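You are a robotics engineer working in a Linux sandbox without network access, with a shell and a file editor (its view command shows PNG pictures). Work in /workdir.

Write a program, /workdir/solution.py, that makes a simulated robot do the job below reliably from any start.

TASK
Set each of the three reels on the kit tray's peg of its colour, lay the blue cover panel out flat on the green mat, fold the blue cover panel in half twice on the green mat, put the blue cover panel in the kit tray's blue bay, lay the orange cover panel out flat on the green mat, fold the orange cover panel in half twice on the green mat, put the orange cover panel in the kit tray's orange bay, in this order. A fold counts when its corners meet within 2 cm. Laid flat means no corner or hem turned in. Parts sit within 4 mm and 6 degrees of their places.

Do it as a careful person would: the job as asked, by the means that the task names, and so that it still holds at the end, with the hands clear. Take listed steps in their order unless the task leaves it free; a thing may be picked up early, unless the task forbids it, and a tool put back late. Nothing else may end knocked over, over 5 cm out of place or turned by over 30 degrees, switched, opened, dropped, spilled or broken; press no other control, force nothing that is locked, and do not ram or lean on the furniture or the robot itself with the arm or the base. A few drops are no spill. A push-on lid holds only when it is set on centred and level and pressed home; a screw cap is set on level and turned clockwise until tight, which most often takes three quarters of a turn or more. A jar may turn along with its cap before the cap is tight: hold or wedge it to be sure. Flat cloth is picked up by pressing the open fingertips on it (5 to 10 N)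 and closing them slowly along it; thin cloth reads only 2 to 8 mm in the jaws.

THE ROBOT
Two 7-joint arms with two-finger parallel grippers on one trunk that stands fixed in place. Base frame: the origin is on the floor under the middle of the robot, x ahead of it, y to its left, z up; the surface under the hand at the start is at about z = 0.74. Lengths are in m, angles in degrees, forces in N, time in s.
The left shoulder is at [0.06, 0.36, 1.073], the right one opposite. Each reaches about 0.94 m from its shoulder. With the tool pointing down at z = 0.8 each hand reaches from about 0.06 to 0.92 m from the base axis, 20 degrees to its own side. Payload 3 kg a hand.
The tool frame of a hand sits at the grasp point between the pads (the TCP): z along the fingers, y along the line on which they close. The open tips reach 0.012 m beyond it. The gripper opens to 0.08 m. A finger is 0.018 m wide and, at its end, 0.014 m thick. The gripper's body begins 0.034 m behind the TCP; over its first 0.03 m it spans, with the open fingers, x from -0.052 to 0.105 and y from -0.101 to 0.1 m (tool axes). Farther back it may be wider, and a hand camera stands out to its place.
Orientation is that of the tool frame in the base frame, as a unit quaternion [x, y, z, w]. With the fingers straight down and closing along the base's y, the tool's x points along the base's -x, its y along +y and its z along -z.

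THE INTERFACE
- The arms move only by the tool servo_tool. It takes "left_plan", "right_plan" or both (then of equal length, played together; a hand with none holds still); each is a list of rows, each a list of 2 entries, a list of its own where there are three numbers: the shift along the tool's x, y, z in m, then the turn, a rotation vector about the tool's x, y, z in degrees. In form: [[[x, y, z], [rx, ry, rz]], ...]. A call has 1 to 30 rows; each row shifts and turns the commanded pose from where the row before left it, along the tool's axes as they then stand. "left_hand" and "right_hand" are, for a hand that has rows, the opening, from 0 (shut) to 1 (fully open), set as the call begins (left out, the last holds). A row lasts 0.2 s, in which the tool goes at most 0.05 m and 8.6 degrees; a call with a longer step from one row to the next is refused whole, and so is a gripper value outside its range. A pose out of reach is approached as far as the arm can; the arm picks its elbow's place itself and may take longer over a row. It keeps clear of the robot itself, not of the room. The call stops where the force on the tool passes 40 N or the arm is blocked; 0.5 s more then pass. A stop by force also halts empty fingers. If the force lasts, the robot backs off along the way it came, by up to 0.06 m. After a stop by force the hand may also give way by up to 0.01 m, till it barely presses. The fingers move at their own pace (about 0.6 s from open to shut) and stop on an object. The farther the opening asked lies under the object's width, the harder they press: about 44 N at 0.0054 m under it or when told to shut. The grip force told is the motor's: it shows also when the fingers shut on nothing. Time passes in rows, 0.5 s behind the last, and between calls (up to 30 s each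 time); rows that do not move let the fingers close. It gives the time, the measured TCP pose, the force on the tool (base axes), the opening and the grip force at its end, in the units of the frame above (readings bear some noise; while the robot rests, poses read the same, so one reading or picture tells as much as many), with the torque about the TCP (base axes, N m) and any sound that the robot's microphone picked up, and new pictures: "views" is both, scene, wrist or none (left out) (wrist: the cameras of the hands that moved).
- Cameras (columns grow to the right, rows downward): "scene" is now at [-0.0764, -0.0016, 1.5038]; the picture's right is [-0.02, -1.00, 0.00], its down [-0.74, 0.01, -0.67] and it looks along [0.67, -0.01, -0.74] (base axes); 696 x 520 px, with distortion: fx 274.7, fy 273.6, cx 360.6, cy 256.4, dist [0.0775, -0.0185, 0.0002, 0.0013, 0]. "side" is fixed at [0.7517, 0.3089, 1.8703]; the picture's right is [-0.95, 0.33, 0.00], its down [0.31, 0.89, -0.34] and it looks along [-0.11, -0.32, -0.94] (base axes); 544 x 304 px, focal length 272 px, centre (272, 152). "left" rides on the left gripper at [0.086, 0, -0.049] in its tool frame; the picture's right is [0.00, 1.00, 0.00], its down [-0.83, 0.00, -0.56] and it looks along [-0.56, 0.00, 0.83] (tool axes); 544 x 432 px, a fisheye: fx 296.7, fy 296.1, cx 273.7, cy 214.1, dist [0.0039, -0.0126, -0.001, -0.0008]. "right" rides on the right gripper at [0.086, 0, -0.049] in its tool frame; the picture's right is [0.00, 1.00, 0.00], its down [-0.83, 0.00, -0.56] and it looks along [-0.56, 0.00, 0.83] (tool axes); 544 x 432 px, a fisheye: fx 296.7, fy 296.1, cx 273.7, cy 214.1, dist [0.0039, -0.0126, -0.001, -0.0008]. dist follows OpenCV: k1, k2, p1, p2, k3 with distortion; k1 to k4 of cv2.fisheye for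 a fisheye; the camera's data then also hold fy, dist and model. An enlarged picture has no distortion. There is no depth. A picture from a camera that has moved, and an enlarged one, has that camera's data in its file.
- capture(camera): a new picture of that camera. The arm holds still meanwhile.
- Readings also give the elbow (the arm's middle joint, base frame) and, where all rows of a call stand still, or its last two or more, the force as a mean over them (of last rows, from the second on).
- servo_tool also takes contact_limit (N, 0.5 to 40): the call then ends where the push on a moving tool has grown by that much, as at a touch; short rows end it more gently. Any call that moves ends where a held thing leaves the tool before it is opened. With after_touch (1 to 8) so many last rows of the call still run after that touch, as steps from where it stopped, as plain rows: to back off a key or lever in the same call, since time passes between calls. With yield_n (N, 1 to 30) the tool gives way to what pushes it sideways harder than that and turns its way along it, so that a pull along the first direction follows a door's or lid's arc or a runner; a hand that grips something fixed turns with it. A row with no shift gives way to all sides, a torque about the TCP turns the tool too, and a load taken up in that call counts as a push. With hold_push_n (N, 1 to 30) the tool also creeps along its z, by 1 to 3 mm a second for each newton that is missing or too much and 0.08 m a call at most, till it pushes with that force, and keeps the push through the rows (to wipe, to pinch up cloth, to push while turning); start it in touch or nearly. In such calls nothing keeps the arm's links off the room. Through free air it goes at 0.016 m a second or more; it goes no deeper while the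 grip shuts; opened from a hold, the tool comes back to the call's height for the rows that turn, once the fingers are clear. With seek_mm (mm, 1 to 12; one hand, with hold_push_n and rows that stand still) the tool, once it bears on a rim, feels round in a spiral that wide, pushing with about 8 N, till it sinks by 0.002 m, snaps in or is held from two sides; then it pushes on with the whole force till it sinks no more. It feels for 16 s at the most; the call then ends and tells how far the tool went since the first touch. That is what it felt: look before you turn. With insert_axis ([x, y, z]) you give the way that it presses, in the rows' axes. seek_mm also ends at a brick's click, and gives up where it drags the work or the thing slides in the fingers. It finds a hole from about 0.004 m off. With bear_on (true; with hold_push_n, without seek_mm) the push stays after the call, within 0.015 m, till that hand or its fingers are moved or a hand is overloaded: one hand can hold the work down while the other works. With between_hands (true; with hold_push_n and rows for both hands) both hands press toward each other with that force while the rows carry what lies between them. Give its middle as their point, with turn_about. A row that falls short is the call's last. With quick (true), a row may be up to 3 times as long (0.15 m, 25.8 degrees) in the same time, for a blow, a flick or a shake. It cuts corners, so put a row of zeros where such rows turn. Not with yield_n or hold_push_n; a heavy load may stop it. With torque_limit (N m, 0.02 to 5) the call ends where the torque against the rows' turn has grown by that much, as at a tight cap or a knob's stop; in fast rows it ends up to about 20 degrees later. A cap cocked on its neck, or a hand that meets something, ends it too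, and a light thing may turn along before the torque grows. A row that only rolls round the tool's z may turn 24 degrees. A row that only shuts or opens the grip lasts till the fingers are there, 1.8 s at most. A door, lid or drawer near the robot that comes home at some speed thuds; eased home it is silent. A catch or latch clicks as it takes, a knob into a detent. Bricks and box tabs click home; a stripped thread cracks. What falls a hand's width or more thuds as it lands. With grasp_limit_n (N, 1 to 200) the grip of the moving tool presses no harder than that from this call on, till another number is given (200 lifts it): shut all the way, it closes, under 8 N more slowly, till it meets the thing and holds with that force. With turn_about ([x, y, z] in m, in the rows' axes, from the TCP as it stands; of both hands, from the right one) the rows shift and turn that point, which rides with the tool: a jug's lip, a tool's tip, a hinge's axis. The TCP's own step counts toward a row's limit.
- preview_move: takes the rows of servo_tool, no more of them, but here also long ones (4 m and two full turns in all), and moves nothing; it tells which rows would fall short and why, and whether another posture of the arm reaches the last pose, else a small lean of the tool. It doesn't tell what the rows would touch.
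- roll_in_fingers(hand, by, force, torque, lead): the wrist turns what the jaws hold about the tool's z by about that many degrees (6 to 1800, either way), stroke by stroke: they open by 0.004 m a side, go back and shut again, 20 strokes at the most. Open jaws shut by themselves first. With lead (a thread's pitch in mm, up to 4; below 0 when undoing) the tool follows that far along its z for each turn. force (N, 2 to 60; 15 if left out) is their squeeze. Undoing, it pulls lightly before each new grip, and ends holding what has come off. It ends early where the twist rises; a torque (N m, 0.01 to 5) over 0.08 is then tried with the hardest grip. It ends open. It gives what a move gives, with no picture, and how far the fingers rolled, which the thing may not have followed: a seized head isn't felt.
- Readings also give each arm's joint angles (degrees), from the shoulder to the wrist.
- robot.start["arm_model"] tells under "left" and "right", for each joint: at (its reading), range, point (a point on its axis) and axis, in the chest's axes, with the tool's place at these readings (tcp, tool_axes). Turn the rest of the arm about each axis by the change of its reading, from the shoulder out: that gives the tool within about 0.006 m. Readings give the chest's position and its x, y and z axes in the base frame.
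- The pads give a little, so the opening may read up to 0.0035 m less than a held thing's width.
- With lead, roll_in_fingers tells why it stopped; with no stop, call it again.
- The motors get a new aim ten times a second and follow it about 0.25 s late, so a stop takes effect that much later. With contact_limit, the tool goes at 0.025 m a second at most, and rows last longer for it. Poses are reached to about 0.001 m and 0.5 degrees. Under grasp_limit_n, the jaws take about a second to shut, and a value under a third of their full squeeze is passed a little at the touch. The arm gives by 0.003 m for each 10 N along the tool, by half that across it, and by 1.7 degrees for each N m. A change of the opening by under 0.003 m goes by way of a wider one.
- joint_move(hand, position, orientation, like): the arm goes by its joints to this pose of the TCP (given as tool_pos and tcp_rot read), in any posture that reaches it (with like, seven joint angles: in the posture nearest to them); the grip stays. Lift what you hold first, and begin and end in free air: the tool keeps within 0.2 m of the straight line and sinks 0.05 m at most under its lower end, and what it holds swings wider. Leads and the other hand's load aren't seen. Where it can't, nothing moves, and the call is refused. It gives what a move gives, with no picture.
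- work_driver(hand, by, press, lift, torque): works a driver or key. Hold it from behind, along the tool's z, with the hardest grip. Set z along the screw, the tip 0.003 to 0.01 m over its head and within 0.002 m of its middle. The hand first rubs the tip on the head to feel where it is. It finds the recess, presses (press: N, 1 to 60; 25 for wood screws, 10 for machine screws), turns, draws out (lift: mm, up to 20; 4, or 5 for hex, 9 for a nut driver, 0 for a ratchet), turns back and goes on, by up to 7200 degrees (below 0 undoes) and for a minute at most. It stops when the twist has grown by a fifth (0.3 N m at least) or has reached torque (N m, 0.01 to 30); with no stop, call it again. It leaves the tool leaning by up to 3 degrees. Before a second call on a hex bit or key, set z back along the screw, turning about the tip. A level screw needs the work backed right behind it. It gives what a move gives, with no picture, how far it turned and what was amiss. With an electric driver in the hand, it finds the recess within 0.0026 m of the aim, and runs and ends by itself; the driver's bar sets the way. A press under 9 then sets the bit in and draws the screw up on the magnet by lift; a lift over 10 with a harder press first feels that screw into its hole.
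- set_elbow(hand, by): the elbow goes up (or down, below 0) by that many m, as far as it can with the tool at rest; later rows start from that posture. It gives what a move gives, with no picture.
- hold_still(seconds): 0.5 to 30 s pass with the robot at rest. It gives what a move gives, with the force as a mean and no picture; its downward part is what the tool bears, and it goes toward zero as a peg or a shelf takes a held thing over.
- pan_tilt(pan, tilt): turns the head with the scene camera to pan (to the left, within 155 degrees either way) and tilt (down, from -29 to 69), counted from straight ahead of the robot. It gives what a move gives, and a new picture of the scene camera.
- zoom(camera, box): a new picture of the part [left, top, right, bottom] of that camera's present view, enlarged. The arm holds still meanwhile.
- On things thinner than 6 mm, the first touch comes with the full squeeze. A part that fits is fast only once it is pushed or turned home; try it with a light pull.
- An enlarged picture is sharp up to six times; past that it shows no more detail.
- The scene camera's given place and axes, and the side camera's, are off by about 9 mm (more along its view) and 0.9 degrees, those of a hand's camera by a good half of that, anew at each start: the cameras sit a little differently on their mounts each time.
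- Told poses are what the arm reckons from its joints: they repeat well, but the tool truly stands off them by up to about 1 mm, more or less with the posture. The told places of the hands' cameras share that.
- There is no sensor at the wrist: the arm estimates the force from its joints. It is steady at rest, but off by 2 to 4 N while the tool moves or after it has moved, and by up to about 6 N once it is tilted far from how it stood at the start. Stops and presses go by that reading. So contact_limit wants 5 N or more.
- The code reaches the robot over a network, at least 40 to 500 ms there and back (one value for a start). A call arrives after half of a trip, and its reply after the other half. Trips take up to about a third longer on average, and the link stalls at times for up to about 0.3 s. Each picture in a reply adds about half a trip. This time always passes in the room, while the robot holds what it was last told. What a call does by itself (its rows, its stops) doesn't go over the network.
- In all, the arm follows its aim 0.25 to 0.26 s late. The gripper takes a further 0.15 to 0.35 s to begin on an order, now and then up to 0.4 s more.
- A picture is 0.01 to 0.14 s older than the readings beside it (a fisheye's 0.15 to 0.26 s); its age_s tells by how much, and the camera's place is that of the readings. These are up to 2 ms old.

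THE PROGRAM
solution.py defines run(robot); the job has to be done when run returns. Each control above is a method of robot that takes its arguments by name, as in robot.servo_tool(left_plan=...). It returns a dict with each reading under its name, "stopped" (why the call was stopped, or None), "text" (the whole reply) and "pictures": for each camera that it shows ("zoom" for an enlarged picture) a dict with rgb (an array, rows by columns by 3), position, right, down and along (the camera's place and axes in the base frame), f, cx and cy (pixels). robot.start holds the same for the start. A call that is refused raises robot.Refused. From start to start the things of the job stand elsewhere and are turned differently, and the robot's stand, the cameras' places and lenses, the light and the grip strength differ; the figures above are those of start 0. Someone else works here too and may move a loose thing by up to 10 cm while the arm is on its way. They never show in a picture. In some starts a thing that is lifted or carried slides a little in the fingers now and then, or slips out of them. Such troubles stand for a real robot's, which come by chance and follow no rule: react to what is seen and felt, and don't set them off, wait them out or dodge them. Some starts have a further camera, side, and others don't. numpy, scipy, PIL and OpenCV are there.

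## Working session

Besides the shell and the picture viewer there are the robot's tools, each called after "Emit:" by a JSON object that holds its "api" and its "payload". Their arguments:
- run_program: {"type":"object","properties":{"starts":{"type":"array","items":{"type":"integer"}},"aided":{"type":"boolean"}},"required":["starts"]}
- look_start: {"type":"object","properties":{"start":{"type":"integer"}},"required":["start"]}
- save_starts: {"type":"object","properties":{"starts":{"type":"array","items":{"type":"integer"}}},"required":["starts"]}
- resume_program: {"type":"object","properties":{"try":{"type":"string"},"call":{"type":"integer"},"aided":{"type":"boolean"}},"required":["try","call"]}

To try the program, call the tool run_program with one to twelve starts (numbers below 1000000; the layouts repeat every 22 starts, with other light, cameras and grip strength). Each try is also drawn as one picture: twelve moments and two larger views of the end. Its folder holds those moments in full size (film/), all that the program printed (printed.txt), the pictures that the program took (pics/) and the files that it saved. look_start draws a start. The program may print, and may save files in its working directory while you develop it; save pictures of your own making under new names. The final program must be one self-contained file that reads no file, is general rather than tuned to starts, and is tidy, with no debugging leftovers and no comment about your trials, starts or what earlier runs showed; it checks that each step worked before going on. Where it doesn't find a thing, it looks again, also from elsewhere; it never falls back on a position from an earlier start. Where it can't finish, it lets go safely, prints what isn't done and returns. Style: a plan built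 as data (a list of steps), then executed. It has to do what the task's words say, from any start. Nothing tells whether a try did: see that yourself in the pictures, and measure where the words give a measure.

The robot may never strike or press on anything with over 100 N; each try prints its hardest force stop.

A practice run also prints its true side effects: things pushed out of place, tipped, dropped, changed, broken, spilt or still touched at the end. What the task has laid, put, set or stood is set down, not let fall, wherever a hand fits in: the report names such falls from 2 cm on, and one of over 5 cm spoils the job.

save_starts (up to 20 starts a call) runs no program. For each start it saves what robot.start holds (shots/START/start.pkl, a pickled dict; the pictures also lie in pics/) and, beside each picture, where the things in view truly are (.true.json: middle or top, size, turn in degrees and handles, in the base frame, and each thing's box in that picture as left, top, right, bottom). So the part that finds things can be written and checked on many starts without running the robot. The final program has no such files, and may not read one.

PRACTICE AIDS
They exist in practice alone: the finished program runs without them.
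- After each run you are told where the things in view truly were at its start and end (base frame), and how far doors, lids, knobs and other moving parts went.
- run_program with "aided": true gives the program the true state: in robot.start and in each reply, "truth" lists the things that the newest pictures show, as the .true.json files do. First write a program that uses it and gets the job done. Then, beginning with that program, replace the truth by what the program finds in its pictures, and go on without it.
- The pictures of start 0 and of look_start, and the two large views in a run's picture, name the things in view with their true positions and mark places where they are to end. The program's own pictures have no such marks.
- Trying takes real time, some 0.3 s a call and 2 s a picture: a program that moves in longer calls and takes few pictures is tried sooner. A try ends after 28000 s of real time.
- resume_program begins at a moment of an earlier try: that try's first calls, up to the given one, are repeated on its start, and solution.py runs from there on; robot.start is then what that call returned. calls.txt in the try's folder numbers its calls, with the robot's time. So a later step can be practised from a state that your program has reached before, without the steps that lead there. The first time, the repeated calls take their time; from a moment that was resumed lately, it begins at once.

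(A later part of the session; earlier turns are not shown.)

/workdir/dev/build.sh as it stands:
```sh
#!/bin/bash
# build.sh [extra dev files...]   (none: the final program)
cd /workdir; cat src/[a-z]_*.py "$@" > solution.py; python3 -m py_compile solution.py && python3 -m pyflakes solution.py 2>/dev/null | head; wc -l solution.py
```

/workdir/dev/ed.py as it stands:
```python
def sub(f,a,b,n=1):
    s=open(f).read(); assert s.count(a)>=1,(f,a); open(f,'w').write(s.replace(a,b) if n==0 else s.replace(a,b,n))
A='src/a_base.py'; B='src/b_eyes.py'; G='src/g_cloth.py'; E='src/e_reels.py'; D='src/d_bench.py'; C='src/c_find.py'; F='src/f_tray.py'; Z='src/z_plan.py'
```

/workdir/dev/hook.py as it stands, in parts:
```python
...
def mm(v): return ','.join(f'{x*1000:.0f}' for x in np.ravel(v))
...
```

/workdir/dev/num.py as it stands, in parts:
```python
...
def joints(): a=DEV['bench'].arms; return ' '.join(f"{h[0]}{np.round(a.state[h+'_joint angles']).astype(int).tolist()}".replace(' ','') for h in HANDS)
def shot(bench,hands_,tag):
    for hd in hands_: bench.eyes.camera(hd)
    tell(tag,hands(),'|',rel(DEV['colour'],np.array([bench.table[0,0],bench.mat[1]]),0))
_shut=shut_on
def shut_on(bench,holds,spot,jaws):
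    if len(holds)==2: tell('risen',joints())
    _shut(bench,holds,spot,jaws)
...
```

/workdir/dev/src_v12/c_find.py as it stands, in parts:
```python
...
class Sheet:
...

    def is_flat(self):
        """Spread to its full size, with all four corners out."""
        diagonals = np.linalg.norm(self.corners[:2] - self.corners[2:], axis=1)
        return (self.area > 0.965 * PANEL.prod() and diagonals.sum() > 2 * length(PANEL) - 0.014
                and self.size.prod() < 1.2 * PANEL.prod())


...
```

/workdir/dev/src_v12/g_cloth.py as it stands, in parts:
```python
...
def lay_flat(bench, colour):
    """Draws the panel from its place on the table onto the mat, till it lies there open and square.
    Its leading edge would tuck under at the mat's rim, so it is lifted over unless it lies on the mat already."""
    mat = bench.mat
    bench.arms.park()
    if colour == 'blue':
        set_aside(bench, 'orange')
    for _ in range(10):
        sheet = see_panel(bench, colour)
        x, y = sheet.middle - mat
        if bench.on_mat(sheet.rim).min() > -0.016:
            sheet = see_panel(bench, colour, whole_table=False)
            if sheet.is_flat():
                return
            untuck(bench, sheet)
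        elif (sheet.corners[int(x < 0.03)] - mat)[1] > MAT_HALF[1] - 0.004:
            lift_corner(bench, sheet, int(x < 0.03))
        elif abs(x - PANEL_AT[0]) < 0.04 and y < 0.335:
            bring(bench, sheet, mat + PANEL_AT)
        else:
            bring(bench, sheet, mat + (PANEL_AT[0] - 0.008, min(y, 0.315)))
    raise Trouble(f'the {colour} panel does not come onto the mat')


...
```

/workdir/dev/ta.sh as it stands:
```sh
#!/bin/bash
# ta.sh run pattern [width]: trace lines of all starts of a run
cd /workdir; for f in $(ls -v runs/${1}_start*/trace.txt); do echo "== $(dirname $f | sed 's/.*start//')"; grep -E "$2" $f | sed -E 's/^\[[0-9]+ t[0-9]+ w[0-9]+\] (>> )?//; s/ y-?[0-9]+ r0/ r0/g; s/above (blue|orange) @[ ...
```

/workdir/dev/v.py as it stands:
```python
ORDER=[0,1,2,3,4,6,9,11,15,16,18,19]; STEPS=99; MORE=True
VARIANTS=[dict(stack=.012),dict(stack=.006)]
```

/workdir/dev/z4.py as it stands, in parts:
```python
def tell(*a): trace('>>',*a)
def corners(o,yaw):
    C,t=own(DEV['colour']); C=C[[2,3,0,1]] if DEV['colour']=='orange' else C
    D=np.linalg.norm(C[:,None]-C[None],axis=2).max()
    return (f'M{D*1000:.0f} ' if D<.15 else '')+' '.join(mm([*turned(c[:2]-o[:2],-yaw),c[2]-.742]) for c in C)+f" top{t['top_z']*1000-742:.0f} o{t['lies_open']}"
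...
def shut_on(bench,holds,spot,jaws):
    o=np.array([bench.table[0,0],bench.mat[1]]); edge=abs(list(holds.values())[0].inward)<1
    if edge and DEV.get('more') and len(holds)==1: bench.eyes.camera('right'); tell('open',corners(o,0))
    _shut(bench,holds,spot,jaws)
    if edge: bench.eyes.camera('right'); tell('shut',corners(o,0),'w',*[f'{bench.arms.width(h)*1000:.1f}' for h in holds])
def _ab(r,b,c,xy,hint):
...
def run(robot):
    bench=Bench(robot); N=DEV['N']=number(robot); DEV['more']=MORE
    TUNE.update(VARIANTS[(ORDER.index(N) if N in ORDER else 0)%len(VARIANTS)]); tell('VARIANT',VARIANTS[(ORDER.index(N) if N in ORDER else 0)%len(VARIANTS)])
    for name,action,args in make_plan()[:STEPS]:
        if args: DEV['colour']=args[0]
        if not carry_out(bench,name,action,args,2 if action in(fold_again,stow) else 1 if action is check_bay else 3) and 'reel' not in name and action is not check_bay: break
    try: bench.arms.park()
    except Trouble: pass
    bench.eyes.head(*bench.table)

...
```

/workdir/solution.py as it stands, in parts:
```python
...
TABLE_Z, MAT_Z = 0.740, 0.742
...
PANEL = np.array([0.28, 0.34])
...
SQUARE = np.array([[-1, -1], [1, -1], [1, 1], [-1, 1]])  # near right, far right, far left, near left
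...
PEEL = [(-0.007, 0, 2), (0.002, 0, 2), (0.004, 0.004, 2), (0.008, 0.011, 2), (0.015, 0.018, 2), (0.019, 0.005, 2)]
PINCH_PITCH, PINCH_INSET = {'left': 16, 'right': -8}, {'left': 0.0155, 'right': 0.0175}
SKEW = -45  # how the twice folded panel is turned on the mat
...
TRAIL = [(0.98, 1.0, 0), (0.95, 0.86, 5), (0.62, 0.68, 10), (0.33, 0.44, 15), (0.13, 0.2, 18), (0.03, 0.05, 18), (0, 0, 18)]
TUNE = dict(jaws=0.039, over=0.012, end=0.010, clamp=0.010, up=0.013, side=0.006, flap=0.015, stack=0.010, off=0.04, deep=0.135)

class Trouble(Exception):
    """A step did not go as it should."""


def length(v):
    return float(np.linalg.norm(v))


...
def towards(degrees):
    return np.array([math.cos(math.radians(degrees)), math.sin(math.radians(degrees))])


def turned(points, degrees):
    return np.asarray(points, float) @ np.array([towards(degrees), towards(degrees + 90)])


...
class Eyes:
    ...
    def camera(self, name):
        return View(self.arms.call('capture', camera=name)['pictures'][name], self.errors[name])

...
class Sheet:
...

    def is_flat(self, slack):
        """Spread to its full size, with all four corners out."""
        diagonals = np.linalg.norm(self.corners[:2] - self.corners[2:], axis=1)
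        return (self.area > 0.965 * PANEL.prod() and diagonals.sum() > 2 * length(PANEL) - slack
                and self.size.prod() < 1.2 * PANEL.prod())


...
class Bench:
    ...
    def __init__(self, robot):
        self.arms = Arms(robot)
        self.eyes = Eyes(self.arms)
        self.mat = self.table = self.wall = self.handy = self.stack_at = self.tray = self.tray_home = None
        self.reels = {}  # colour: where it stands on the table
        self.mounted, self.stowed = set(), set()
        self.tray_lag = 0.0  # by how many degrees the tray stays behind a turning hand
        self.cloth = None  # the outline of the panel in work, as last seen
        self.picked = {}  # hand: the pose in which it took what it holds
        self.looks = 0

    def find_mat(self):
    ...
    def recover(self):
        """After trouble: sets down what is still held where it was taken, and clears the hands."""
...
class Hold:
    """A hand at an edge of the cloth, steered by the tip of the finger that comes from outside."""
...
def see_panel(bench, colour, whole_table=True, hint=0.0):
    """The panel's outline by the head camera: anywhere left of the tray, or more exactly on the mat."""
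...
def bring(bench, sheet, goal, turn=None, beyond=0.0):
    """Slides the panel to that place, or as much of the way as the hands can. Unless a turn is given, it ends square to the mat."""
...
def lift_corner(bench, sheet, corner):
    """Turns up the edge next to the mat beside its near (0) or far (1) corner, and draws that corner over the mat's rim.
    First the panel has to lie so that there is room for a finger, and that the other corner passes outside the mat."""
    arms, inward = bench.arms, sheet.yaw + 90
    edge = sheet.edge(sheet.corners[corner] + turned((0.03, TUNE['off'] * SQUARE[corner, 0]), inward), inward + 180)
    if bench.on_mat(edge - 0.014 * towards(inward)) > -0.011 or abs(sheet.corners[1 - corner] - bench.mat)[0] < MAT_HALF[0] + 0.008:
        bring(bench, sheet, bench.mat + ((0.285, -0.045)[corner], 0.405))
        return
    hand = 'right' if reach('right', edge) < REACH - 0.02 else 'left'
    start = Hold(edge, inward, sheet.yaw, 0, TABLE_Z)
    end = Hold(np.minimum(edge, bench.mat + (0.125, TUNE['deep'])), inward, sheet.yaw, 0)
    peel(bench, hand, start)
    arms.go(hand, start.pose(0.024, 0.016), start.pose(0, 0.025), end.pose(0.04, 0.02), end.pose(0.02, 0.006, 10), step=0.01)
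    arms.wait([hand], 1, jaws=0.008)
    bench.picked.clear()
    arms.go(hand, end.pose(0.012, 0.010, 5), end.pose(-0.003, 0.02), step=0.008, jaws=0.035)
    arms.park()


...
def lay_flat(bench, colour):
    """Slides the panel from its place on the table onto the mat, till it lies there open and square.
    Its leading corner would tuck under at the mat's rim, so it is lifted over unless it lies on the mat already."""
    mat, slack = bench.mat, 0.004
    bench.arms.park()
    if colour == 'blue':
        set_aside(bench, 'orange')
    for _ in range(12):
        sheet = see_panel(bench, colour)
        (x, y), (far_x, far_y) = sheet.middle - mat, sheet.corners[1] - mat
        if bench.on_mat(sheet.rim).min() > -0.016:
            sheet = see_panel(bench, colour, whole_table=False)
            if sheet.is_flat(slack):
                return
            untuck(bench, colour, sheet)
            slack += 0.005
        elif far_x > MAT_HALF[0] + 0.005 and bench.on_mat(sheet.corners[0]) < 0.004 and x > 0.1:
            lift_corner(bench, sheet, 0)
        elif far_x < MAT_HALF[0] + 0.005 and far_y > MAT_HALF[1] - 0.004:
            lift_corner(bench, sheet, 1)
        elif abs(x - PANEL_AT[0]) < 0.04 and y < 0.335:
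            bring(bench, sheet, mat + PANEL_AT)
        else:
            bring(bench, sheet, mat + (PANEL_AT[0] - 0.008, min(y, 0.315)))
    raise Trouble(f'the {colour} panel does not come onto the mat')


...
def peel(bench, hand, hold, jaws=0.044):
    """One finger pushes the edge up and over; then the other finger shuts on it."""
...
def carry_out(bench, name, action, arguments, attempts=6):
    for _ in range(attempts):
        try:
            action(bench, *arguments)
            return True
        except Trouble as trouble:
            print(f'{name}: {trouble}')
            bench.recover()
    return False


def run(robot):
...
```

View /workdir/dev/s.png

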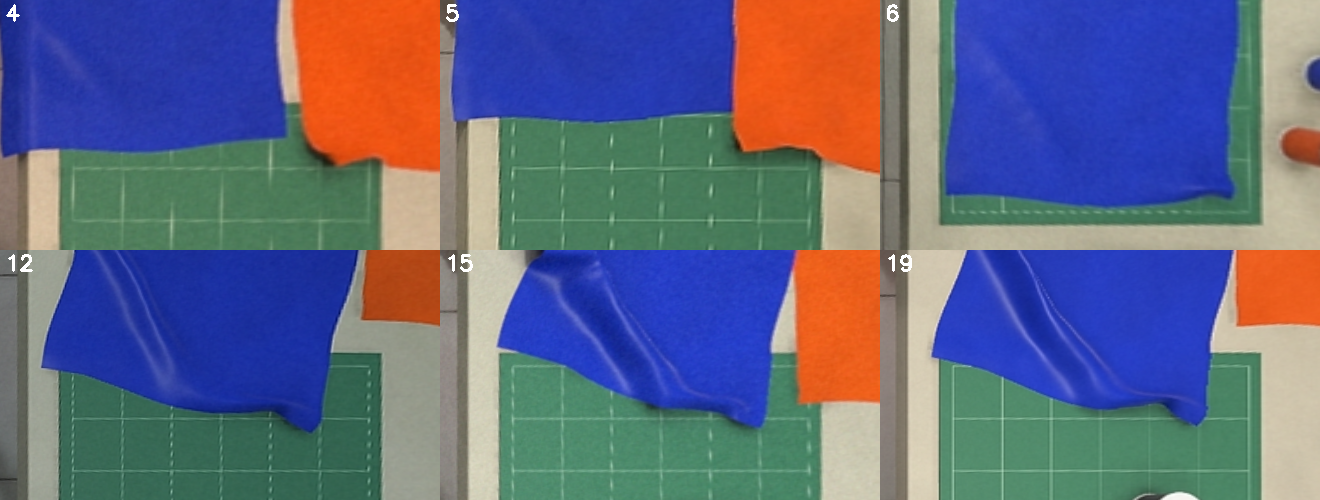

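```bash
cd /workdir; cat > /tmp/e.py <<'E'
exec(open('dev/ed.py').read())
sub(G,'''    arms, inward = bench.arms, sheet.yaw + 90
    edge = sheet.edge(sheet.corners[corner] + turned((0.03, TUNE['off'] * SQUARE[corner, 0]), inward), inward + 180)
''','''    arms, inward, (aside, deeper) = bench.arms, sheet.yaw + 90, PEEL_SPOTS[bench.misses % len(PEEL_SPOTS)]
    edge = sheet.edge(sheet.corners[corner] + turned((0.03, aside * SQUARE[corner, 0]), inward), inward + 180)
''')
sub(G,'MAT_HALF[0] + 0.008:\n        bring(bench, sheet, bench.mat + ((0.285, -0.045)[corner], 0.405))','MAT_HALF[0] + 0.018:\n        bring(bench, sheet, bench.mat + ((0.285, -0.058)[corner], 0.402))')
sub(G,'''    start = Hold(edge, inward, sheet.yaw, 0, TABLE_Z)
    end = Hold(np.minimum(edge, bench.mat + (0.125, TUNE['deep'])), inward, sheet.yaw, 0)
    peel(bench, hand, start)
''','''    start = Hold(edge + deeper * towards(inward), inward, sheet.yaw, 0, TABLE_Z)
    end = Hold(np.minimum(edge + (0.018, 0), bench.mat + (0.14, 0.15)), inward, sheet.yaw, 0)
    bench.misses += 1
    peel(bench, hand, start)
    bench.misses = 0
''')
sub(A,', off=0.04, deep=0.135','')
sub(A,"PINCH_PITCH, PINCH","PEEL_SPOTS = [(0.055, 0.001), (0.063, 0.003), (0.048, 0.004)]  # to try in turn: from the corner, and in from the seen edge\nPINCH_PITCH, PINCH")
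sub(A,'''    """A step did not go as it should."""
''','''    """A step did not go as it should."""


class DeadEnd(Trouble):
    """Trouble that another attempt will not mend."""
''')
sub(D,"        self.looks = 0\n","        self.looks = self.misses = 0\n")
sub(G,"    mat, slack = bench.mat, 0.004\n","    mat = bench.mat\n")
sub(G,"            slack += 0.005\n","")
sub(G,"is_flat(slack)","is_flat()")
sub(C,"is_flat(self, slack)","is_flat(self)")
sub(C,"2 * length(PANEL) - slack","2 * length(PANEL) - 0.014")
sub(G,"    for _ in range(12):\n        sheet = see_panel(bench, colour)\n        (x, y)","    for _ in range(11):\n        sheet = see_panel(bench, colour)\n        (x, y)")
sub(G,"raise Trouble(f'the {colour} panel does not come onto the mat')","raise DeadEnd(f'the {colour} panel does not come to lie flat on the mat')")
sub(Z,'''            bench.recover()
''','''            bench.recover()
            if isinstance(trouble, DeadEnd):
                break
''')
sub('dev/z4.py',"    if edge: bench.eyes.camera('right'); tell('shut'","    if edge and DEV.get('more'): bench.eyes.camera('right'); tell('shut'")
sub('dev/z4.py',"else 3) and","else 5) and")
s=open('dev/num.py').read(); open('dev/num.py','w').write(s[:s.index('def shot')]+"_shut=shut_on\nafter('take_hem',lambda r,b,h,o: tell('overhangs',mm(list(o.values()))))\n")
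open('dev/v.py','w').write("ORDER=[]; STEPS=99; MORE=False\nVARIANTS=[dict()]\n")
E
python3 /tmp/e.py; dev/build.sh dev/hook.py dev/num.py dev/z4.py dev/v.py; cp -r src dev/src_v13; python3 - <<'E'
src=open('solution.py').read()
exec(src.split('# ---------------- dev hook')[0])
print(PEEL_SPOTS)
E
```

```text
1505 solution.py
[(0.055, 0.001), (0.063, 0.003), (0.048, 0.004)]
```

Emit:
{"api": "run_program", "payload": {"starts": [2,4,6,9,15,16,18,19], "aided": true}}

```text
start 2: the program ran to its end; ended at 599 s after 345 calls; force stops 12, the hardest at 40 N; side effects: none; picture: runs/086_start2/film.png
truly, at the start (base frame, m): kit tray middle [0.556, -0.322, 0.775], turned 68.0 degrees; orange thread reel middle [0.707, -0.012, 0.765], turned -157.0 degrees; blue thread reel middle [0.518, 0.053, 0.767], turned -137.0 degrees; elastic reel middle [0.524, -0.054, 0.759], turned 80.0 degrees; blue cover panel middle [0.36, 0.404, 0.739], its own corners [[0.219, 0.562, 0.695], [0.236, 0.224, 0.735], [0.516, 0.25, 0.744], [0.473, 0.589, 0.741]], 100% lying open; green mat top [0.44, 0.065, 0.742], turned -90.0 degrees; kit tray's blue bay top [0.663, -0.365, 0.744], turned 68.0 degrees; orange cover panel middle [0.611, 0.384, 0.741], its own corners [[0.788, 0.239, 0.74], [0.721, 0.573, 0.74], [0.443, 0.525, 0.742], [0.511, 0.191, 0.742]], 100% lying open; kit tray's orange bay top [0.449, -0.279, 0.744], turned 68.0 degrees
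truly, at the end (base frame, m): kit tray middle [0.594, -0.342, 0.775], turned -82.0 degrees; orange thread reel middle [0.605, -0.419, 0.791], turned 48.0 degrees; blue thread reel middle [0.583, -0.265, 0.791], turned 70.0 degrees; elastic reel middle [0.594, -0.342, 0.783], turned -65.0 degrees; blue cover panel middle [0.521, -0.31, 0.776], its own corners [[0.424, -0.436, 0.756], [0.431, -0.435, 0.754], [0.644, -0.287, 0.786], [0.621, -0.265, 0.773]], 32% lying open; green mat top [0.44, 0.065, 0.742], turned -90.0 degrees; kit tray's blue bay top [0.479, -0.358, 0.744], turned -82.0 degrees; orange cover panel middle [0.428, 0.062, 0.744], its own corners [[0.586, -0.079, 0.742], [0.577, 0.195, 0.742], [0.297, 0.23, 0.743], [0.306, -0.109, 0.742]], 94% lying open; kit tray's orange bay top [0.708, -0.326, 0.744], turned -82.0 degrees
put the blue panel in its bay: the fingers missed a layer
see the blue panel lie folded in its bay: the blue panel is not folded well
fold the orange panel in half: the fingers did not get hold of the cloth
fold the orange panel in half: the fingers did not get hold of the cloth
fold the orange panel in half: the fingertips do not come to rest on the cloth
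fold the orange panel in half: the fingers did not get hold of the cloth
fold the orange panel in half: the orange panel does not lie open

start 4: the program ran to its end; ended at 622 s after 339 calls; force stops 0; side effects: none; picture: runs/086_start4/film.png
truly, at the start (base frame, m): kit tray middle [0.611, -0.382, 0.775], turned 113.0 degrees; orange thread reel middle [0.543, -0.133, 0.767], turned -99.0 degrees; blue thread reel middle [0.846, 0.064, 0.765], turned -121.0 degrees; elastic reel middle [0.831, -0.036, 0.757], turned 49.0 degrees; blue cover panel middle [0.405, 0.334, 0.739], its own corners [[0.269, 0.498, 0.696], [0.283, 0.159, 0.721], [0.555, 0.174, 0.742], [0.525, 0.514, 0.742]], 99% lying open; green mat top [0.49, 0.015, 0.742], turned -90.0 degrees; kit tray's blue bay top [0.717, -0.337, 0.744], turned 113.0 degrees; orange cover panel middle [0.693, 0.365, 0.741], its own corners [[0.784, 0.154, 0.74], [0.878, 0.482, 0.74], [0.609, 0.567, 0.741], [0.516, 0.24, 0.741]], 100% lying open; kit tray's orange bay top [0.504, -0.427, 0.744], turned 113.0 degrees
truly, at the end (base frame, m): kit tray middle [0.61, -0.385, 0.775], turned 113.0 degrees; orange thread reel middle [0.58, -0.314, 0.791], turned -101.0 degrees; blue thread reel middle [0.64, -0.458, 0.791], turned -127.0 degrees; elastic reel middle [0.61, -0.386, 0.783], turned 48.0 degrees; blue cover panel middle [0.707, -0.342, 0.752], its own corners [[0.756, -0.249, 0.744], [0.748, -0.251, 0.748], [0.74, -0.249, 0.747], [0.743, -0.256, 0.746]], 26% lying open; green mat top [0.49, 0.015, 0.742], turned -90.0 degrees; kit tray's blue bay top [0.716, -0.341, 0.744], turned 113.0 degrees; orange cover panel middle [0.508, -0.433, 0.751], its own corners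 [[0.462, -0.517, 0.758], [0.459, -0.511, 0.759], [0.46, -0.518, 0.761], [0.473, -0.522, 0.76]], 26% lying open; kit tray's orange bay top [0.503, -0.43, 0.744], turned 113.0 degrees

start 6: the program ran to its end; ended at 331 s after 212 calls; force stops 0; side effects: none; picture: runs/086_start6/film.png
truly, at the start (base frame, m): kit tray middle [0.602, -0.413, 0.775], turned -95.0 degrees; orange thread reel middle [0.634, -0.15, 0.765], turned 151.0 degrees; blue thread reel middle [0.659, -0.08, 0.765], turned -173.0 degrees; elastic reel middle [0.727, 0.016, 0.757], turned 134.0 degrees; blue cover panel middle [0.361, 0.309, 0.739], its own corners [[0.219, 0.458, 0.688], [0.246, 0.123, 0.738], [0.524, 0.163, 0.74], [0.465, 0.499, 0.741]], 100% lying open; green mat top [0.44, -0.035, 0.742], turned -90.0 degrees; kit tray's blue bay top [0.487, -0.403, 0.744], turned -95.0 degrees; orange cover panel middle [0.625, 0.292, 0.741], its own corners [[0.743, 0.096, 0.74], [0.793, 0.433, 0.74], [0.515, 0.482, 0.741], [0.466, 0.145, 0.742]], 100% lying open; kit tray's orange bay top [0.717, -0.423, 0.744], turned -95.0 degrees
truly, at the end (base frame, m): kit tray middle [0.595, -0.402, 0.775], turned 107.0 degrees; orange thread reel middle [0.573, -0.327, 0.791], turned -2.0 degrees; blue thread reel middle [0.617, -0.476, 0.791], turned 72.0 degrees; elastic reel middle [0.595, -0.402, 0.783], turned -28.0 degrees; blue cover panel middle [0.389, 0.361, 0.74], its own corners [[0.239, 0.534, 0.74], [0.249, 0.193, 0.739], [0.528, 0.193, 0.74], [0.52, 0.533, 0.741]], 100% lying open; green mat top [0.44, -0.035, 0.742], turned -90.0 degrees; kit tray's blue bay top [0.705, -0.368, 0.744], turned 107.0 degrees; orange cover panel middle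 [0.739, 0.264, 0.74], its own corners [[0.857, 0.068, 0.74], [0.907, 0.406, 0.74], [0.628, 0.453, 0.741], [0.58, 0.116, 0.742]], 100% lying open; kit tray's orange bay top [0.484, -0.436, 0.744], turned 107.0 degrees
truly, parts that move: top grey cabinet drawer slides from 0 (shut) to 315 (open) mm: 0 at the start, 0 to 0 on the way, 0 at the end
set reel 2 of 3 on its peg: a move was stopped in row 8 (right hand): the held thing left the tool; the commanded pose is now the measured one
lay the blue panel out flat on the mat: the fingers did not get hold of the cloth
lay the blue panel out flat on the mat: the fingers did not get hold of the cloth
lay the blue panel out flat on the mat: the fingers did not get hold of the cloth
lay the blue panel out flat on the mat: the fingers did not get hold of the cloth
lay the blue panel out flat on the mat: the fingers did not get hold of the cloth

start 9: the program ran to its end; ended at 761 s after 357 calls; force stops 0; side effects: none; picture: runs/086_start9/film.png
truly, at the start (base frame, m): kit tray middle [0.647, -0.317, 0.776], turned -132.0 degrees; orange thread reel middle [0.7, 0.163, 0.765], turned 152.0 degrees; blue thread reel middle [0.532, 0.018, 0.767], turned -61.0 degrees; elastic reel middle [0.765, 0.017, 0.757], turned 91.0 degrees; blue cover panel middle [0.421, 0.371, 0.74], its own corners [[0.292, 0.561, 0.74], [0.277, 0.222, 0.71], [0.54, 0.187, 0.744], [0.571, 0.527, 0.741]], 100% lying open; green mat top [0.49, 0.015, 0.742], turned -90.0 degrees; kit tray's blue bay top [0.561, -0.239, 0.746], turned -132.0 degrees; orange cover panel middle [0.69, 0.361, 0.741], its own corners [[0.771, 0.148, 0.74], [0.878, 0.472, 0.74], [0.612, 0.566, 0.741], [0.51, 0.24, 0.741]], 100%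 lying open; kit tray's orange bay top [0.732, -0.394, 0.745], turned -132.0 degrees
truly, at the end (base frame, m): kit tray middle [0.648, -0.318, 0.776], turned -133.0 degrees; orange thread reel middle [0.596, -0.375, 0.792], turned 155.0 degrees; blue thread reel middle [0.702, -0.262, 0.793], turned -68.0 degrees; elastic reel middle [0.649, -0.319, 0.784], turned 95.0 degrees; blue cover panel middle [0.57, -0.246, 0.751], its own corners [[0.463, -0.247, 0.746], [0.471, -0.254, 0.749], [0.47, -0.252, 0.746], [0.472, -0.243, 0.747]], 27% lying open; green mat top [0.49, 0.015, 0.742], turned -90.0 degrees; kit tray's blue bay top [0.564, -0.239, 0.746], turned -133.0 degrees; orange cover panel middle [0.728, -0.386, 0.753], its own corners [[0.825, -0.393, 0.762], [0.816, -0.413, 0.755], [0.822, -0.398, 0.761], [0.823, -0.39, 0.761]], 26% lying open; kit tray's orange bay top [0.733, -0.397, 0.745], turned -133.0 degrees

start 15: the program ran to its end; ended at 866 s after 405 calls; force stops 0; side effects: none; picture: runs/086_start15/film.png
truly, at the start (base frame, m): kit tray middle [0.496, -0.183, 0.777], turned -173.0 degrees; orange thread reel middle [0.796, 0.03, 0.765], turned -173.0 degrees; blue thread reel middle [0.691, -0.184, 0.765], turned 1.0 degrees; elastic reel middle [0.761, -0.151, 0.757], turned 135.0 degrees; blue cover panel middle [0.415, 0.367, 0.739], its own corners [[0.269, 0.511, 0.688], [0.305, 0.177, 0.74], [0.583, 0.226, 0.74], [0.514, 0.56, 0.741]], 100% lying open; green mat top [0.49, 0.015, 0.742], turned -90.0 degrees; kit tray's blue bay top [0.481, -0.069, 0.747], turned -173.0 degrees; orange cover panel middle [0.656, 0.342, 0.741], its own corners [[0.824, 0.187, 0.74], [0.777, 0.524, 0.74],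 [0.497, 0.493, 0.742], [0.544, 0.156, 0.742]], 100% lying open; kit tray's orange bay top [0.511, -0.298, 0.745], turned -173.0 degrees
truly, at the end (base frame, m): kit tray middle [0.496, -0.182, 0.777], turned -172.0 degrees; orange thread reel middle [0.419, -0.192, 0.793], turned -180.0 degrees; blue thread reel middle [0.572, -0.171, 0.793], turned -157.0 degrees; elastic reel middle [0.495, -0.181, 0.785], turned 141.0 degrees; blue cover panel middle [0.486, -0.073, 0.754], its own corners [[0.399, -0.01, 0.748], [0.398, -0.026, 0.749], [0.4, -0.025, 0.749], [0.403, -0.026, 0.749]], 26% lying open; green mat top [0.49, 0.015, 0.742], turned -90.0 degrees; kit tray's blue bay top [0.48, -0.067, 0.747], turned -172.0 degrees; orange cover panel middle [0.509, -0.29, 0.75], its own corners [[0.585, -0.356, 0.745], [0.57, -0.358, 0.748], [0.585, -0.363, 0.745], [0.594, -0.349, 0.749]], 27% lying open; kit tray's orange bay top [0.511, -0.296, 0.745], turned -172.0 degrees
truly, parts that move: top grey cabinet drawer slides from 0 (shut) to 315 (open) mm: 0 at the start, 0 to 0 on the way, 0 at the end
make room for the orange panel: the hand met something at the tray's wall
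make room for the orange panel: the hand met something at the tray's wall

start 16: the program ran to its end; ended at 349 s after 199 calls; force stops 0; side effects: none; picture: runs/086_start16/film.png
truly, at the start (base frame, m): kit tray middle [0.586, -0.357, 0.775], turned -98.0 degrees; orange thread reel middle [0.76, -0.068, 0.765], turned 114.0 degrees; blue thread reel middle [0.618, -0.146, 0.767], turned -35.0 degrees; elastic reel middle [0.561, 0.019, 0.759], turned -138.0 degrees; blue cover panel middle [0.42, 0.382, 0.74], its own corners [[0.272, 0.552, 0.722], [0.284, 0.211, 0.736], [0.565, 0.217, 0.74], [0.548, 0.558, 0.741]], 100% lying open; green mat top [0.49, 0.015, 0.742], turned -90.0 degrees; kit tray's blue bay top [0.472, -0.34, 0.744], turned -98.0 degrees; orange cover panel middle [0.637, 0.272, 0.741], its own corners [[0.771, 0.086, 0.74], [0.792, 0.427, 0.74], [0.511, 0.452, 0.742], [0.491, 0.112, 0.742]], 100% lying open; kit tray's orange bay top [0.7, -0.374, 0.744], turned -98.0 degrees
truly, at the end (base frame, m): kit tray middle [0.599, -0.457, 0.775], turned 83.0 degrees; orange thread reel middle [0.608, -0.381, 0.791], turned -67.0 degrees; blue thread reel middle [0.589, -0.536, 0.791], turned 146.0 degrees; elastic reel middle [0.599, -0.458, 0.783], turned 36.0 degrees; blue cover panel middle [0.439, 0.411, 0.74], its own corners [[0.29, 0.585, 0.74], [0.298, 0.243, 0.74], [0.578, 0.242, 0.74], [0.572, 0.583, 0.741]], 100% lying open; green mat top [0.49, 0.015, 0.742], turned -90.0 degrees; kit tray's blue bay top [0.713, -0.471, 0.744], turned 83.0 degrees; orange cover panel middle [0.778, 0.325, 0.74], its own corners [[0.908, 0.136, 0.74], [0.936, 0.477, 0.74], [0.655, 0.507, 0.741], [0.628,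 0.167, 0.742]], 100% lying open; kit tray's orange bay top [0.484, -0.444, 0.744], turned 83.0 degrees
truly, parts that move: top grey cabinet drawer slides from 0 (shut) to 315 (open) mm: 0 at the start, 0 to 0 on the way, 0 at the end
set reel 2 of 3 on its peg: the jaws missed the black reel
lay the blue panel out flat on the mat: the fingers did not get hold of the cloth
lay the blue panel out flat on the mat: the fingers did not get hold of the cloth
lay the blue panel out flat on the mat: the fingers did not get hold of the cloth
lay the blue panel out flat on the mat: the fingers did not get hold of the cloth
lay the blue panel out flat on the mat: the fingers did not get hold of the cloth

start 18: the program ran to its end; ended at 609 s after 326 calls; force stops 1, the hardest at 40 N; side effects: none; picture: runs/086_start18/film.png
truly, at the start (base frame, m): kit tray middle [0.573, -0.461, 0.775], turned 93.0 degrees; orange thread reel middle [0.721, -0.237, 0.765], turned -95.0 degrees; blue thread reel middle [0.789, -0.08, 0.765], turned 156.0 degrees; elastic reel middle [0.707, -0.064, 0.757], turned -94.0 degrees; blue cover panel middle [0.401, 0.231, 0.738], its own corners [[0.272, 0.398, 0.693], [0.281, 0.058, 0.713], [0.547, 0.068, 0.742], [0.524, 0.409, 0.741]], 98% lying open; green mat top [0.49, -0.085, 0.742], turned -90.0 degrees; kit tray's blue bay top [0.688, -0.454, 0.744], turned 93.0 degrees; orange cover panel middle [0.664, 0.266, 0.741], its own corners [[0.789, 0.074, 0.74], [0.827, 0.413, 0.74], [0.548, 0.452, 0.741], [0.51, 0.113, 0.743]], 100% lying open; kit tray's orange bay top [0.458, -0.467, 0.744], turned 93.0 degrees
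truly, at the end (base frame, m): kit tray middle [0.57, -0.464, 0.775], turned 93.0 degrees; orange thread reel middle [0.567, -0.386, 0.791], turned -102.0 degrees; blue thread reel middle [0.574, -0.543, 0.791], turned 154.0 degrees; elastic reel middle [0.57, -0.465, 0.783], turned 4.0 degrees; blue cover panel middle [0.677, -0.45, 0.75], its own corners [[0.754, -0.376, 0.744], [0.743, -0.376, 0.748], [0.734, -0.375, 0.746], [0.737, -0.375, 0.747]], 27% lying open; green mat top [0.49, -0.085, 0.742], turned -90.0 degrees; kit tray's blue bay top [0.686, -0.459, 0.744], turned 93.0 degrees; orange cover panel middle [0.463, -0.475, 0.751], its own corners [[0.391, -0.544, 0.753], [0.388, -0.533, 0.752], [0.387, -0.538, 0.754], [0.395, -0.542, 0.753]], 26% lying open; kit tray's orange bay top [0.455, -0.47, 0.744], turned 93.0 degrees

start 19: the program ran to its end; ended at 747 s after 421 calls; force stops 0; side effects: none; picture: runs/086_start19/film.png
truly, at the start (base frame, m): kit tray middle [0.617, -0.355, 0.776], turned 16.0 degrees; orange thread reel middle [0.778, -0.089, 0.765], turned 7.0 degrees; blue thread reel middle [0.846, -0.058, 0.765], turned 23.0 degrees; elastic reel middle [0.588, -0.005, 0.759], turned 12.0 degrees; blue cover panel middle [0.473, 0.31, 0.74], its own corners [[0.321, 0.467, 0.709], [0.349, 0.13, 0.738], [0.629, 0.156, 0.743], [0.587, 0.495, 0.74]], 100% lying open; green mat top [0.54, -0.035, 0.742], turned -90.0 degrees; kit tray's blue bay top [0.648, -0.466, 0.745], turned 16.0 degrees; orange cover panel middle [0.703, 0.349, 0.741], its own corners [[0.872, 0.194, 0.74], [0.823, 0.532, 0.74], [0.543, 0.499, 0.742], [0.592, 0.162, 0.743]], 100% lying open; kit tray's orange bay top [0.586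, -0.244, 0.746], turned 16.0 degrees
truly, at the end (base frame, m): kit tray middle [0.618, -0.356, 0.776], turned 16.0 degrees; orange thread reel middle [0.693, -0.335, 0.792], turned 2.0 degrees; blue thread reel middle [0.543, -0.377, 0.792], turned 17.0 degrees; elastic reel middle [0.618, -0.356, 0.784], turned 8.0 degrees; blue cover panel middle [0.649, -0.46, 0.751], its own corners [[0.744, -0.512, 0.745], [0.746, -0.505, 0.754], [0.73, -0.5, 0.746], [0.727, -0.496, 0.747]], 27% lying open; green mat top [0.54, -0.035, 0.742], turned -90.0 degrees; kit tray's blue bay top [0.649, -0.467, 0.745], turned 16.0 degrees; orange cover panel middle [0.591, -0.251, 0.752], its own corners [[0.505, -0.198, 0.746], [0.517, -0.191, 0.747], [0.509, -0.193, 0.747], [0.504, -0.203, 0.749]], 27% lying open; kit tray's orange bay top [0.587, -0.245, 0.746], turned 16.0 degrees
truly, parts that move: top grey cabinet drawer slides from 0 (shut) to 315 (open) mm: 0 at the start, 0 to 0 on the way, 0 at the end; second grey cabinet drawer slides from 0 (shut) to 315 (open) mm: 0 at the start, 0 to 0 on the way, 0 at the end
fold the blue panel in half: the fingers did not get hold of the cloth
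lay the orange panel out flat on the mat: the fingers did not get hold of the cloth
lay the orange panel out flat on the mat: the fingers did not get hold of the cloth
```

```bash
cd /workdir; dev/ta.sh 086 '>> (fold1|flat|fold2|stowed|left|untuck)|see (blue|orange)' 120 | awk '/==/{print;next} /^see/{s=$0; next} /fold1/{sub(/.*diag/,"  diag",s); print s} {print}' | cut -c1-110
```

```text
== 2
  diag 436,445 | F open 1.0 -173,158,0 -146,-179,0 132,-166,0 108,173,2 t
fold1 H near -6,-0 far -8,5 ang -0.6 top16
flat 218,3,113 218,2,109 -2,8,0 -6,20,-1 top113 o0.44 seen -3,8
fold2 M13 -9,11,-5 -7,11,1 2,5,-2 -0,16,-1 top48 o0.26 seen -8,12 -46 155,181
left behind 0.67
fold2 M14 -9,9,1 -4,11,6 4,7,0 -0,16,2 top47 o0.26 seen -9,8 -47 156,180
left behind 0.00
stowed -63,-73,16 -56,-73,14 176,49,42 157,72,32 top82 o0.33 seen 73,52 20 330,172 0.41
== 4
  diag 437,450 | F open 1.0 -159,165,0 -147,-175,0 135,-174,0 122,167,2 t
fold1 H near -7,-1 far -7,4 ang -0.6 top15
flat 214,-1,106 214,0,103 -12,10,-1 -9,18,3 top106 o0.44 seen -13,10
fold2 M13 -14,14,-4 -10,16,2 -3,7,-2 -2,14,1 top35 o0.27 seen -12,12 -46 149,186
left behind 0.00
stowed M16 -71,-74,2 -64,-75,6 -56,-79,5 -56,-72,4 top42 o0.26 seen 10,-5 -7 155,191 0.27
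  diag 433,448 | F open 1.0 135,-170,0 105,170,0 -175,152,0 -143,-185,6
fold1 H near -10,6 far -10,5 ang -7.4 top16
flat 217,15,112 218,7,109 -5,-13,-4 -3,4,-1 top112 o0.43 seen -6,-14
fold2 M15 -12,2,-5 -7,-7,1 -12,-10,-7 -12,4,-5 top21 o0.27 seen -9,-10 -45 150,178
left behind 0.00
stowed M19 -73,-67,19 -61,-75,18 -70,-66,16 -71,-59,17 top30 o0.26 seen 5,-5 -6 157,187 0.27
== 6
== 9
  diag 439,450 | F open 1.0 -161,165,0 -146,-176,0 136,-171,0 120,170,2 t
fold1 H near -7,-1 far -8,4 ang -0.6 top15
flat 216,1,112 217,2,108 -10,-0,-4 -9,8,-1 top112 o0.44 seen -11,-1
fold2 M10 -14,2,-3 -7,4,4 -8,-1,-4 -10,7,-2 top31 o0.27 seen -12,4 -42 149,185
left behind 0.00
stowed M12 -67,-76,2 -56,-77,7 -58,-75,3 -62,-69,3 top33 o0.27 seen 9,-4 -6 159,188 0.28
  diag 432,448 | F open 1.0 129,-175,0 123,167,0 -158,169,1 -149,-171,
fold1 H near -9,3 far -9,6 ang -7.4 top17
flat 218,15,111 218,10,110 -1,-11,-1 -3,11,-1 top114 o0.44 seen -1,-10
fold2 M23 -4,4,5 -2,-2,5 -4,-10,-2 -11,12,-2 top22 o0.28 seen -4,-9 -43 151,181
left behind 0.00
stowed M25 -62,-63,18 -58,-70,18 -61,-69,19 -69,-49,13 top32 o0.26 seen 10,-5 -7 159,187 0.27
== 15
  diag 431,444 | F open 1.0 -171,153,0 -145,-176,0 127,-170,3 109,169,2 t
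fold1 H near -6,-1 far -6,3 ang -0.6 top16
flat 217,15,109 219,6,114 -1,-7,-2 4,-3,2 top114 o0.44 seen -1,-8
fold2 M23 -11,1,15 -3,-1,11 -3,-6,-5 0,-3,-1 top33 o0.26 seen -15,-3 -42 148,184
left behind 0.00
stowed M17 -67,-80,5 -52,-83,7 -52,-79,4 -50,-78,6 top36 o0.26 seen 4,1 1 154,188 0.27
  diag 436,448 | F open 1.0 132,-178,0 128,164,0 -153,169,1 -150,-173,
fold1 H near -9,4 far -10,5 ang -6.7 top15
flat 218,8,111 224,2,105 -5,-5,-3 -3,10,-1 top117 o0.42 seen -5,-6
fold2 M18 -8,2,-4 -1,-7,8 -5,-5,-4 -3,9,-1 top24 o0.28 seen -3,-9 -42 160,184
left behind 0.00
stowed M25 -73,-69,7 -60,-79,10 -67,-68,7 -67,-55,8 top29 o0.27 seen 6,-7 -5 165,187 0.28
== 16
== 18
  diag 438,450 | F open 1.0 -153,170,0 -144,-171,0 137,-173,0 127,169,2 t
fold1 H near -7,-1 far -7,4 ang -1.2 top15
flat 217,3,113 217,5,110 -5,8,-4 -2,11,0 top113 o0.42 seen -6,7
fold2 M21 -12,12,-7 -5,9,1 3,2,-2 6,4,0 top35 o0.27 seen -8,9 -48 155,188
left behind 0.00
stowed M20 -73,-78,2 -63,-79,7 -53,-79,5 -57,-80,6 top27 o0.27 seen 8,-6 -7 163,194 0.29
  diag 436,449 | F open 1.0 133,-170,0 115,171,0 -166,165,1 -147,-176,3
fold1 H near -9,5 far -10,4 ang -7.2 top17
flat 216,11,110 217,6,108 -2,-7,-3 -2,11,-1 top115 o0.42 seen -3,-7
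fold2 M16 -6,5,-3 -3,1,3 -4,-6,-4 -7,10,-3 top23 o0.27 seen -4,-5 -43 153,180
left behind 0.00
stowed M13 -69,-65,13 -60,-70,12 -65,-71,12 -68,-60,11 top24 o0.27 seen 10,-3 -10 162,187 0.27
== 19
  diag 420,434 | F open 0.97 -176,144,-1 -153,-159,0 121,-165,5 105,170,1
fold1 H near -6,-0 far -6,5 ang -4.4 top15
flat 212,-1,96 217,3,118 1,-5,0 6,3,2 top118 o0.43 seen 1,-4
fold2 M19 -13,4,-2 -8,1,9 0,-5,-3 6,2,0 top33 o0.27 seen -12,-1 -49 154,182
left behind 0.00
stowed M23 -62,-80,2 -60,-84,16 -50,-71,4 -47,-70,5 top36 o0.27 seen 7,-5 -4 154,190 0.28
  diag 431,449 | F open 1.0 133,-168,0 114,173,0 -167,166,1 -144,-174,1
fold1 H near -12,3 far -10,5 ang -6.8 top17
flat 216,15,109 216,9,108 -7,-8,-3 -9,10,-2 top112 o0.44 seen -8,-8
fold2 M17 -13,3,-4 -11,-1,1 -11,-7,-4 -14,9,-3 top24 o0.27 seen -10,-7 -43 154,179
left behind 0.00
stowed M18 -69,-67,4 -60,-74,8 -66,-72,2 -69,-59,5 top28 o0.26 seen 8,2 -8 161,186 0.27
```

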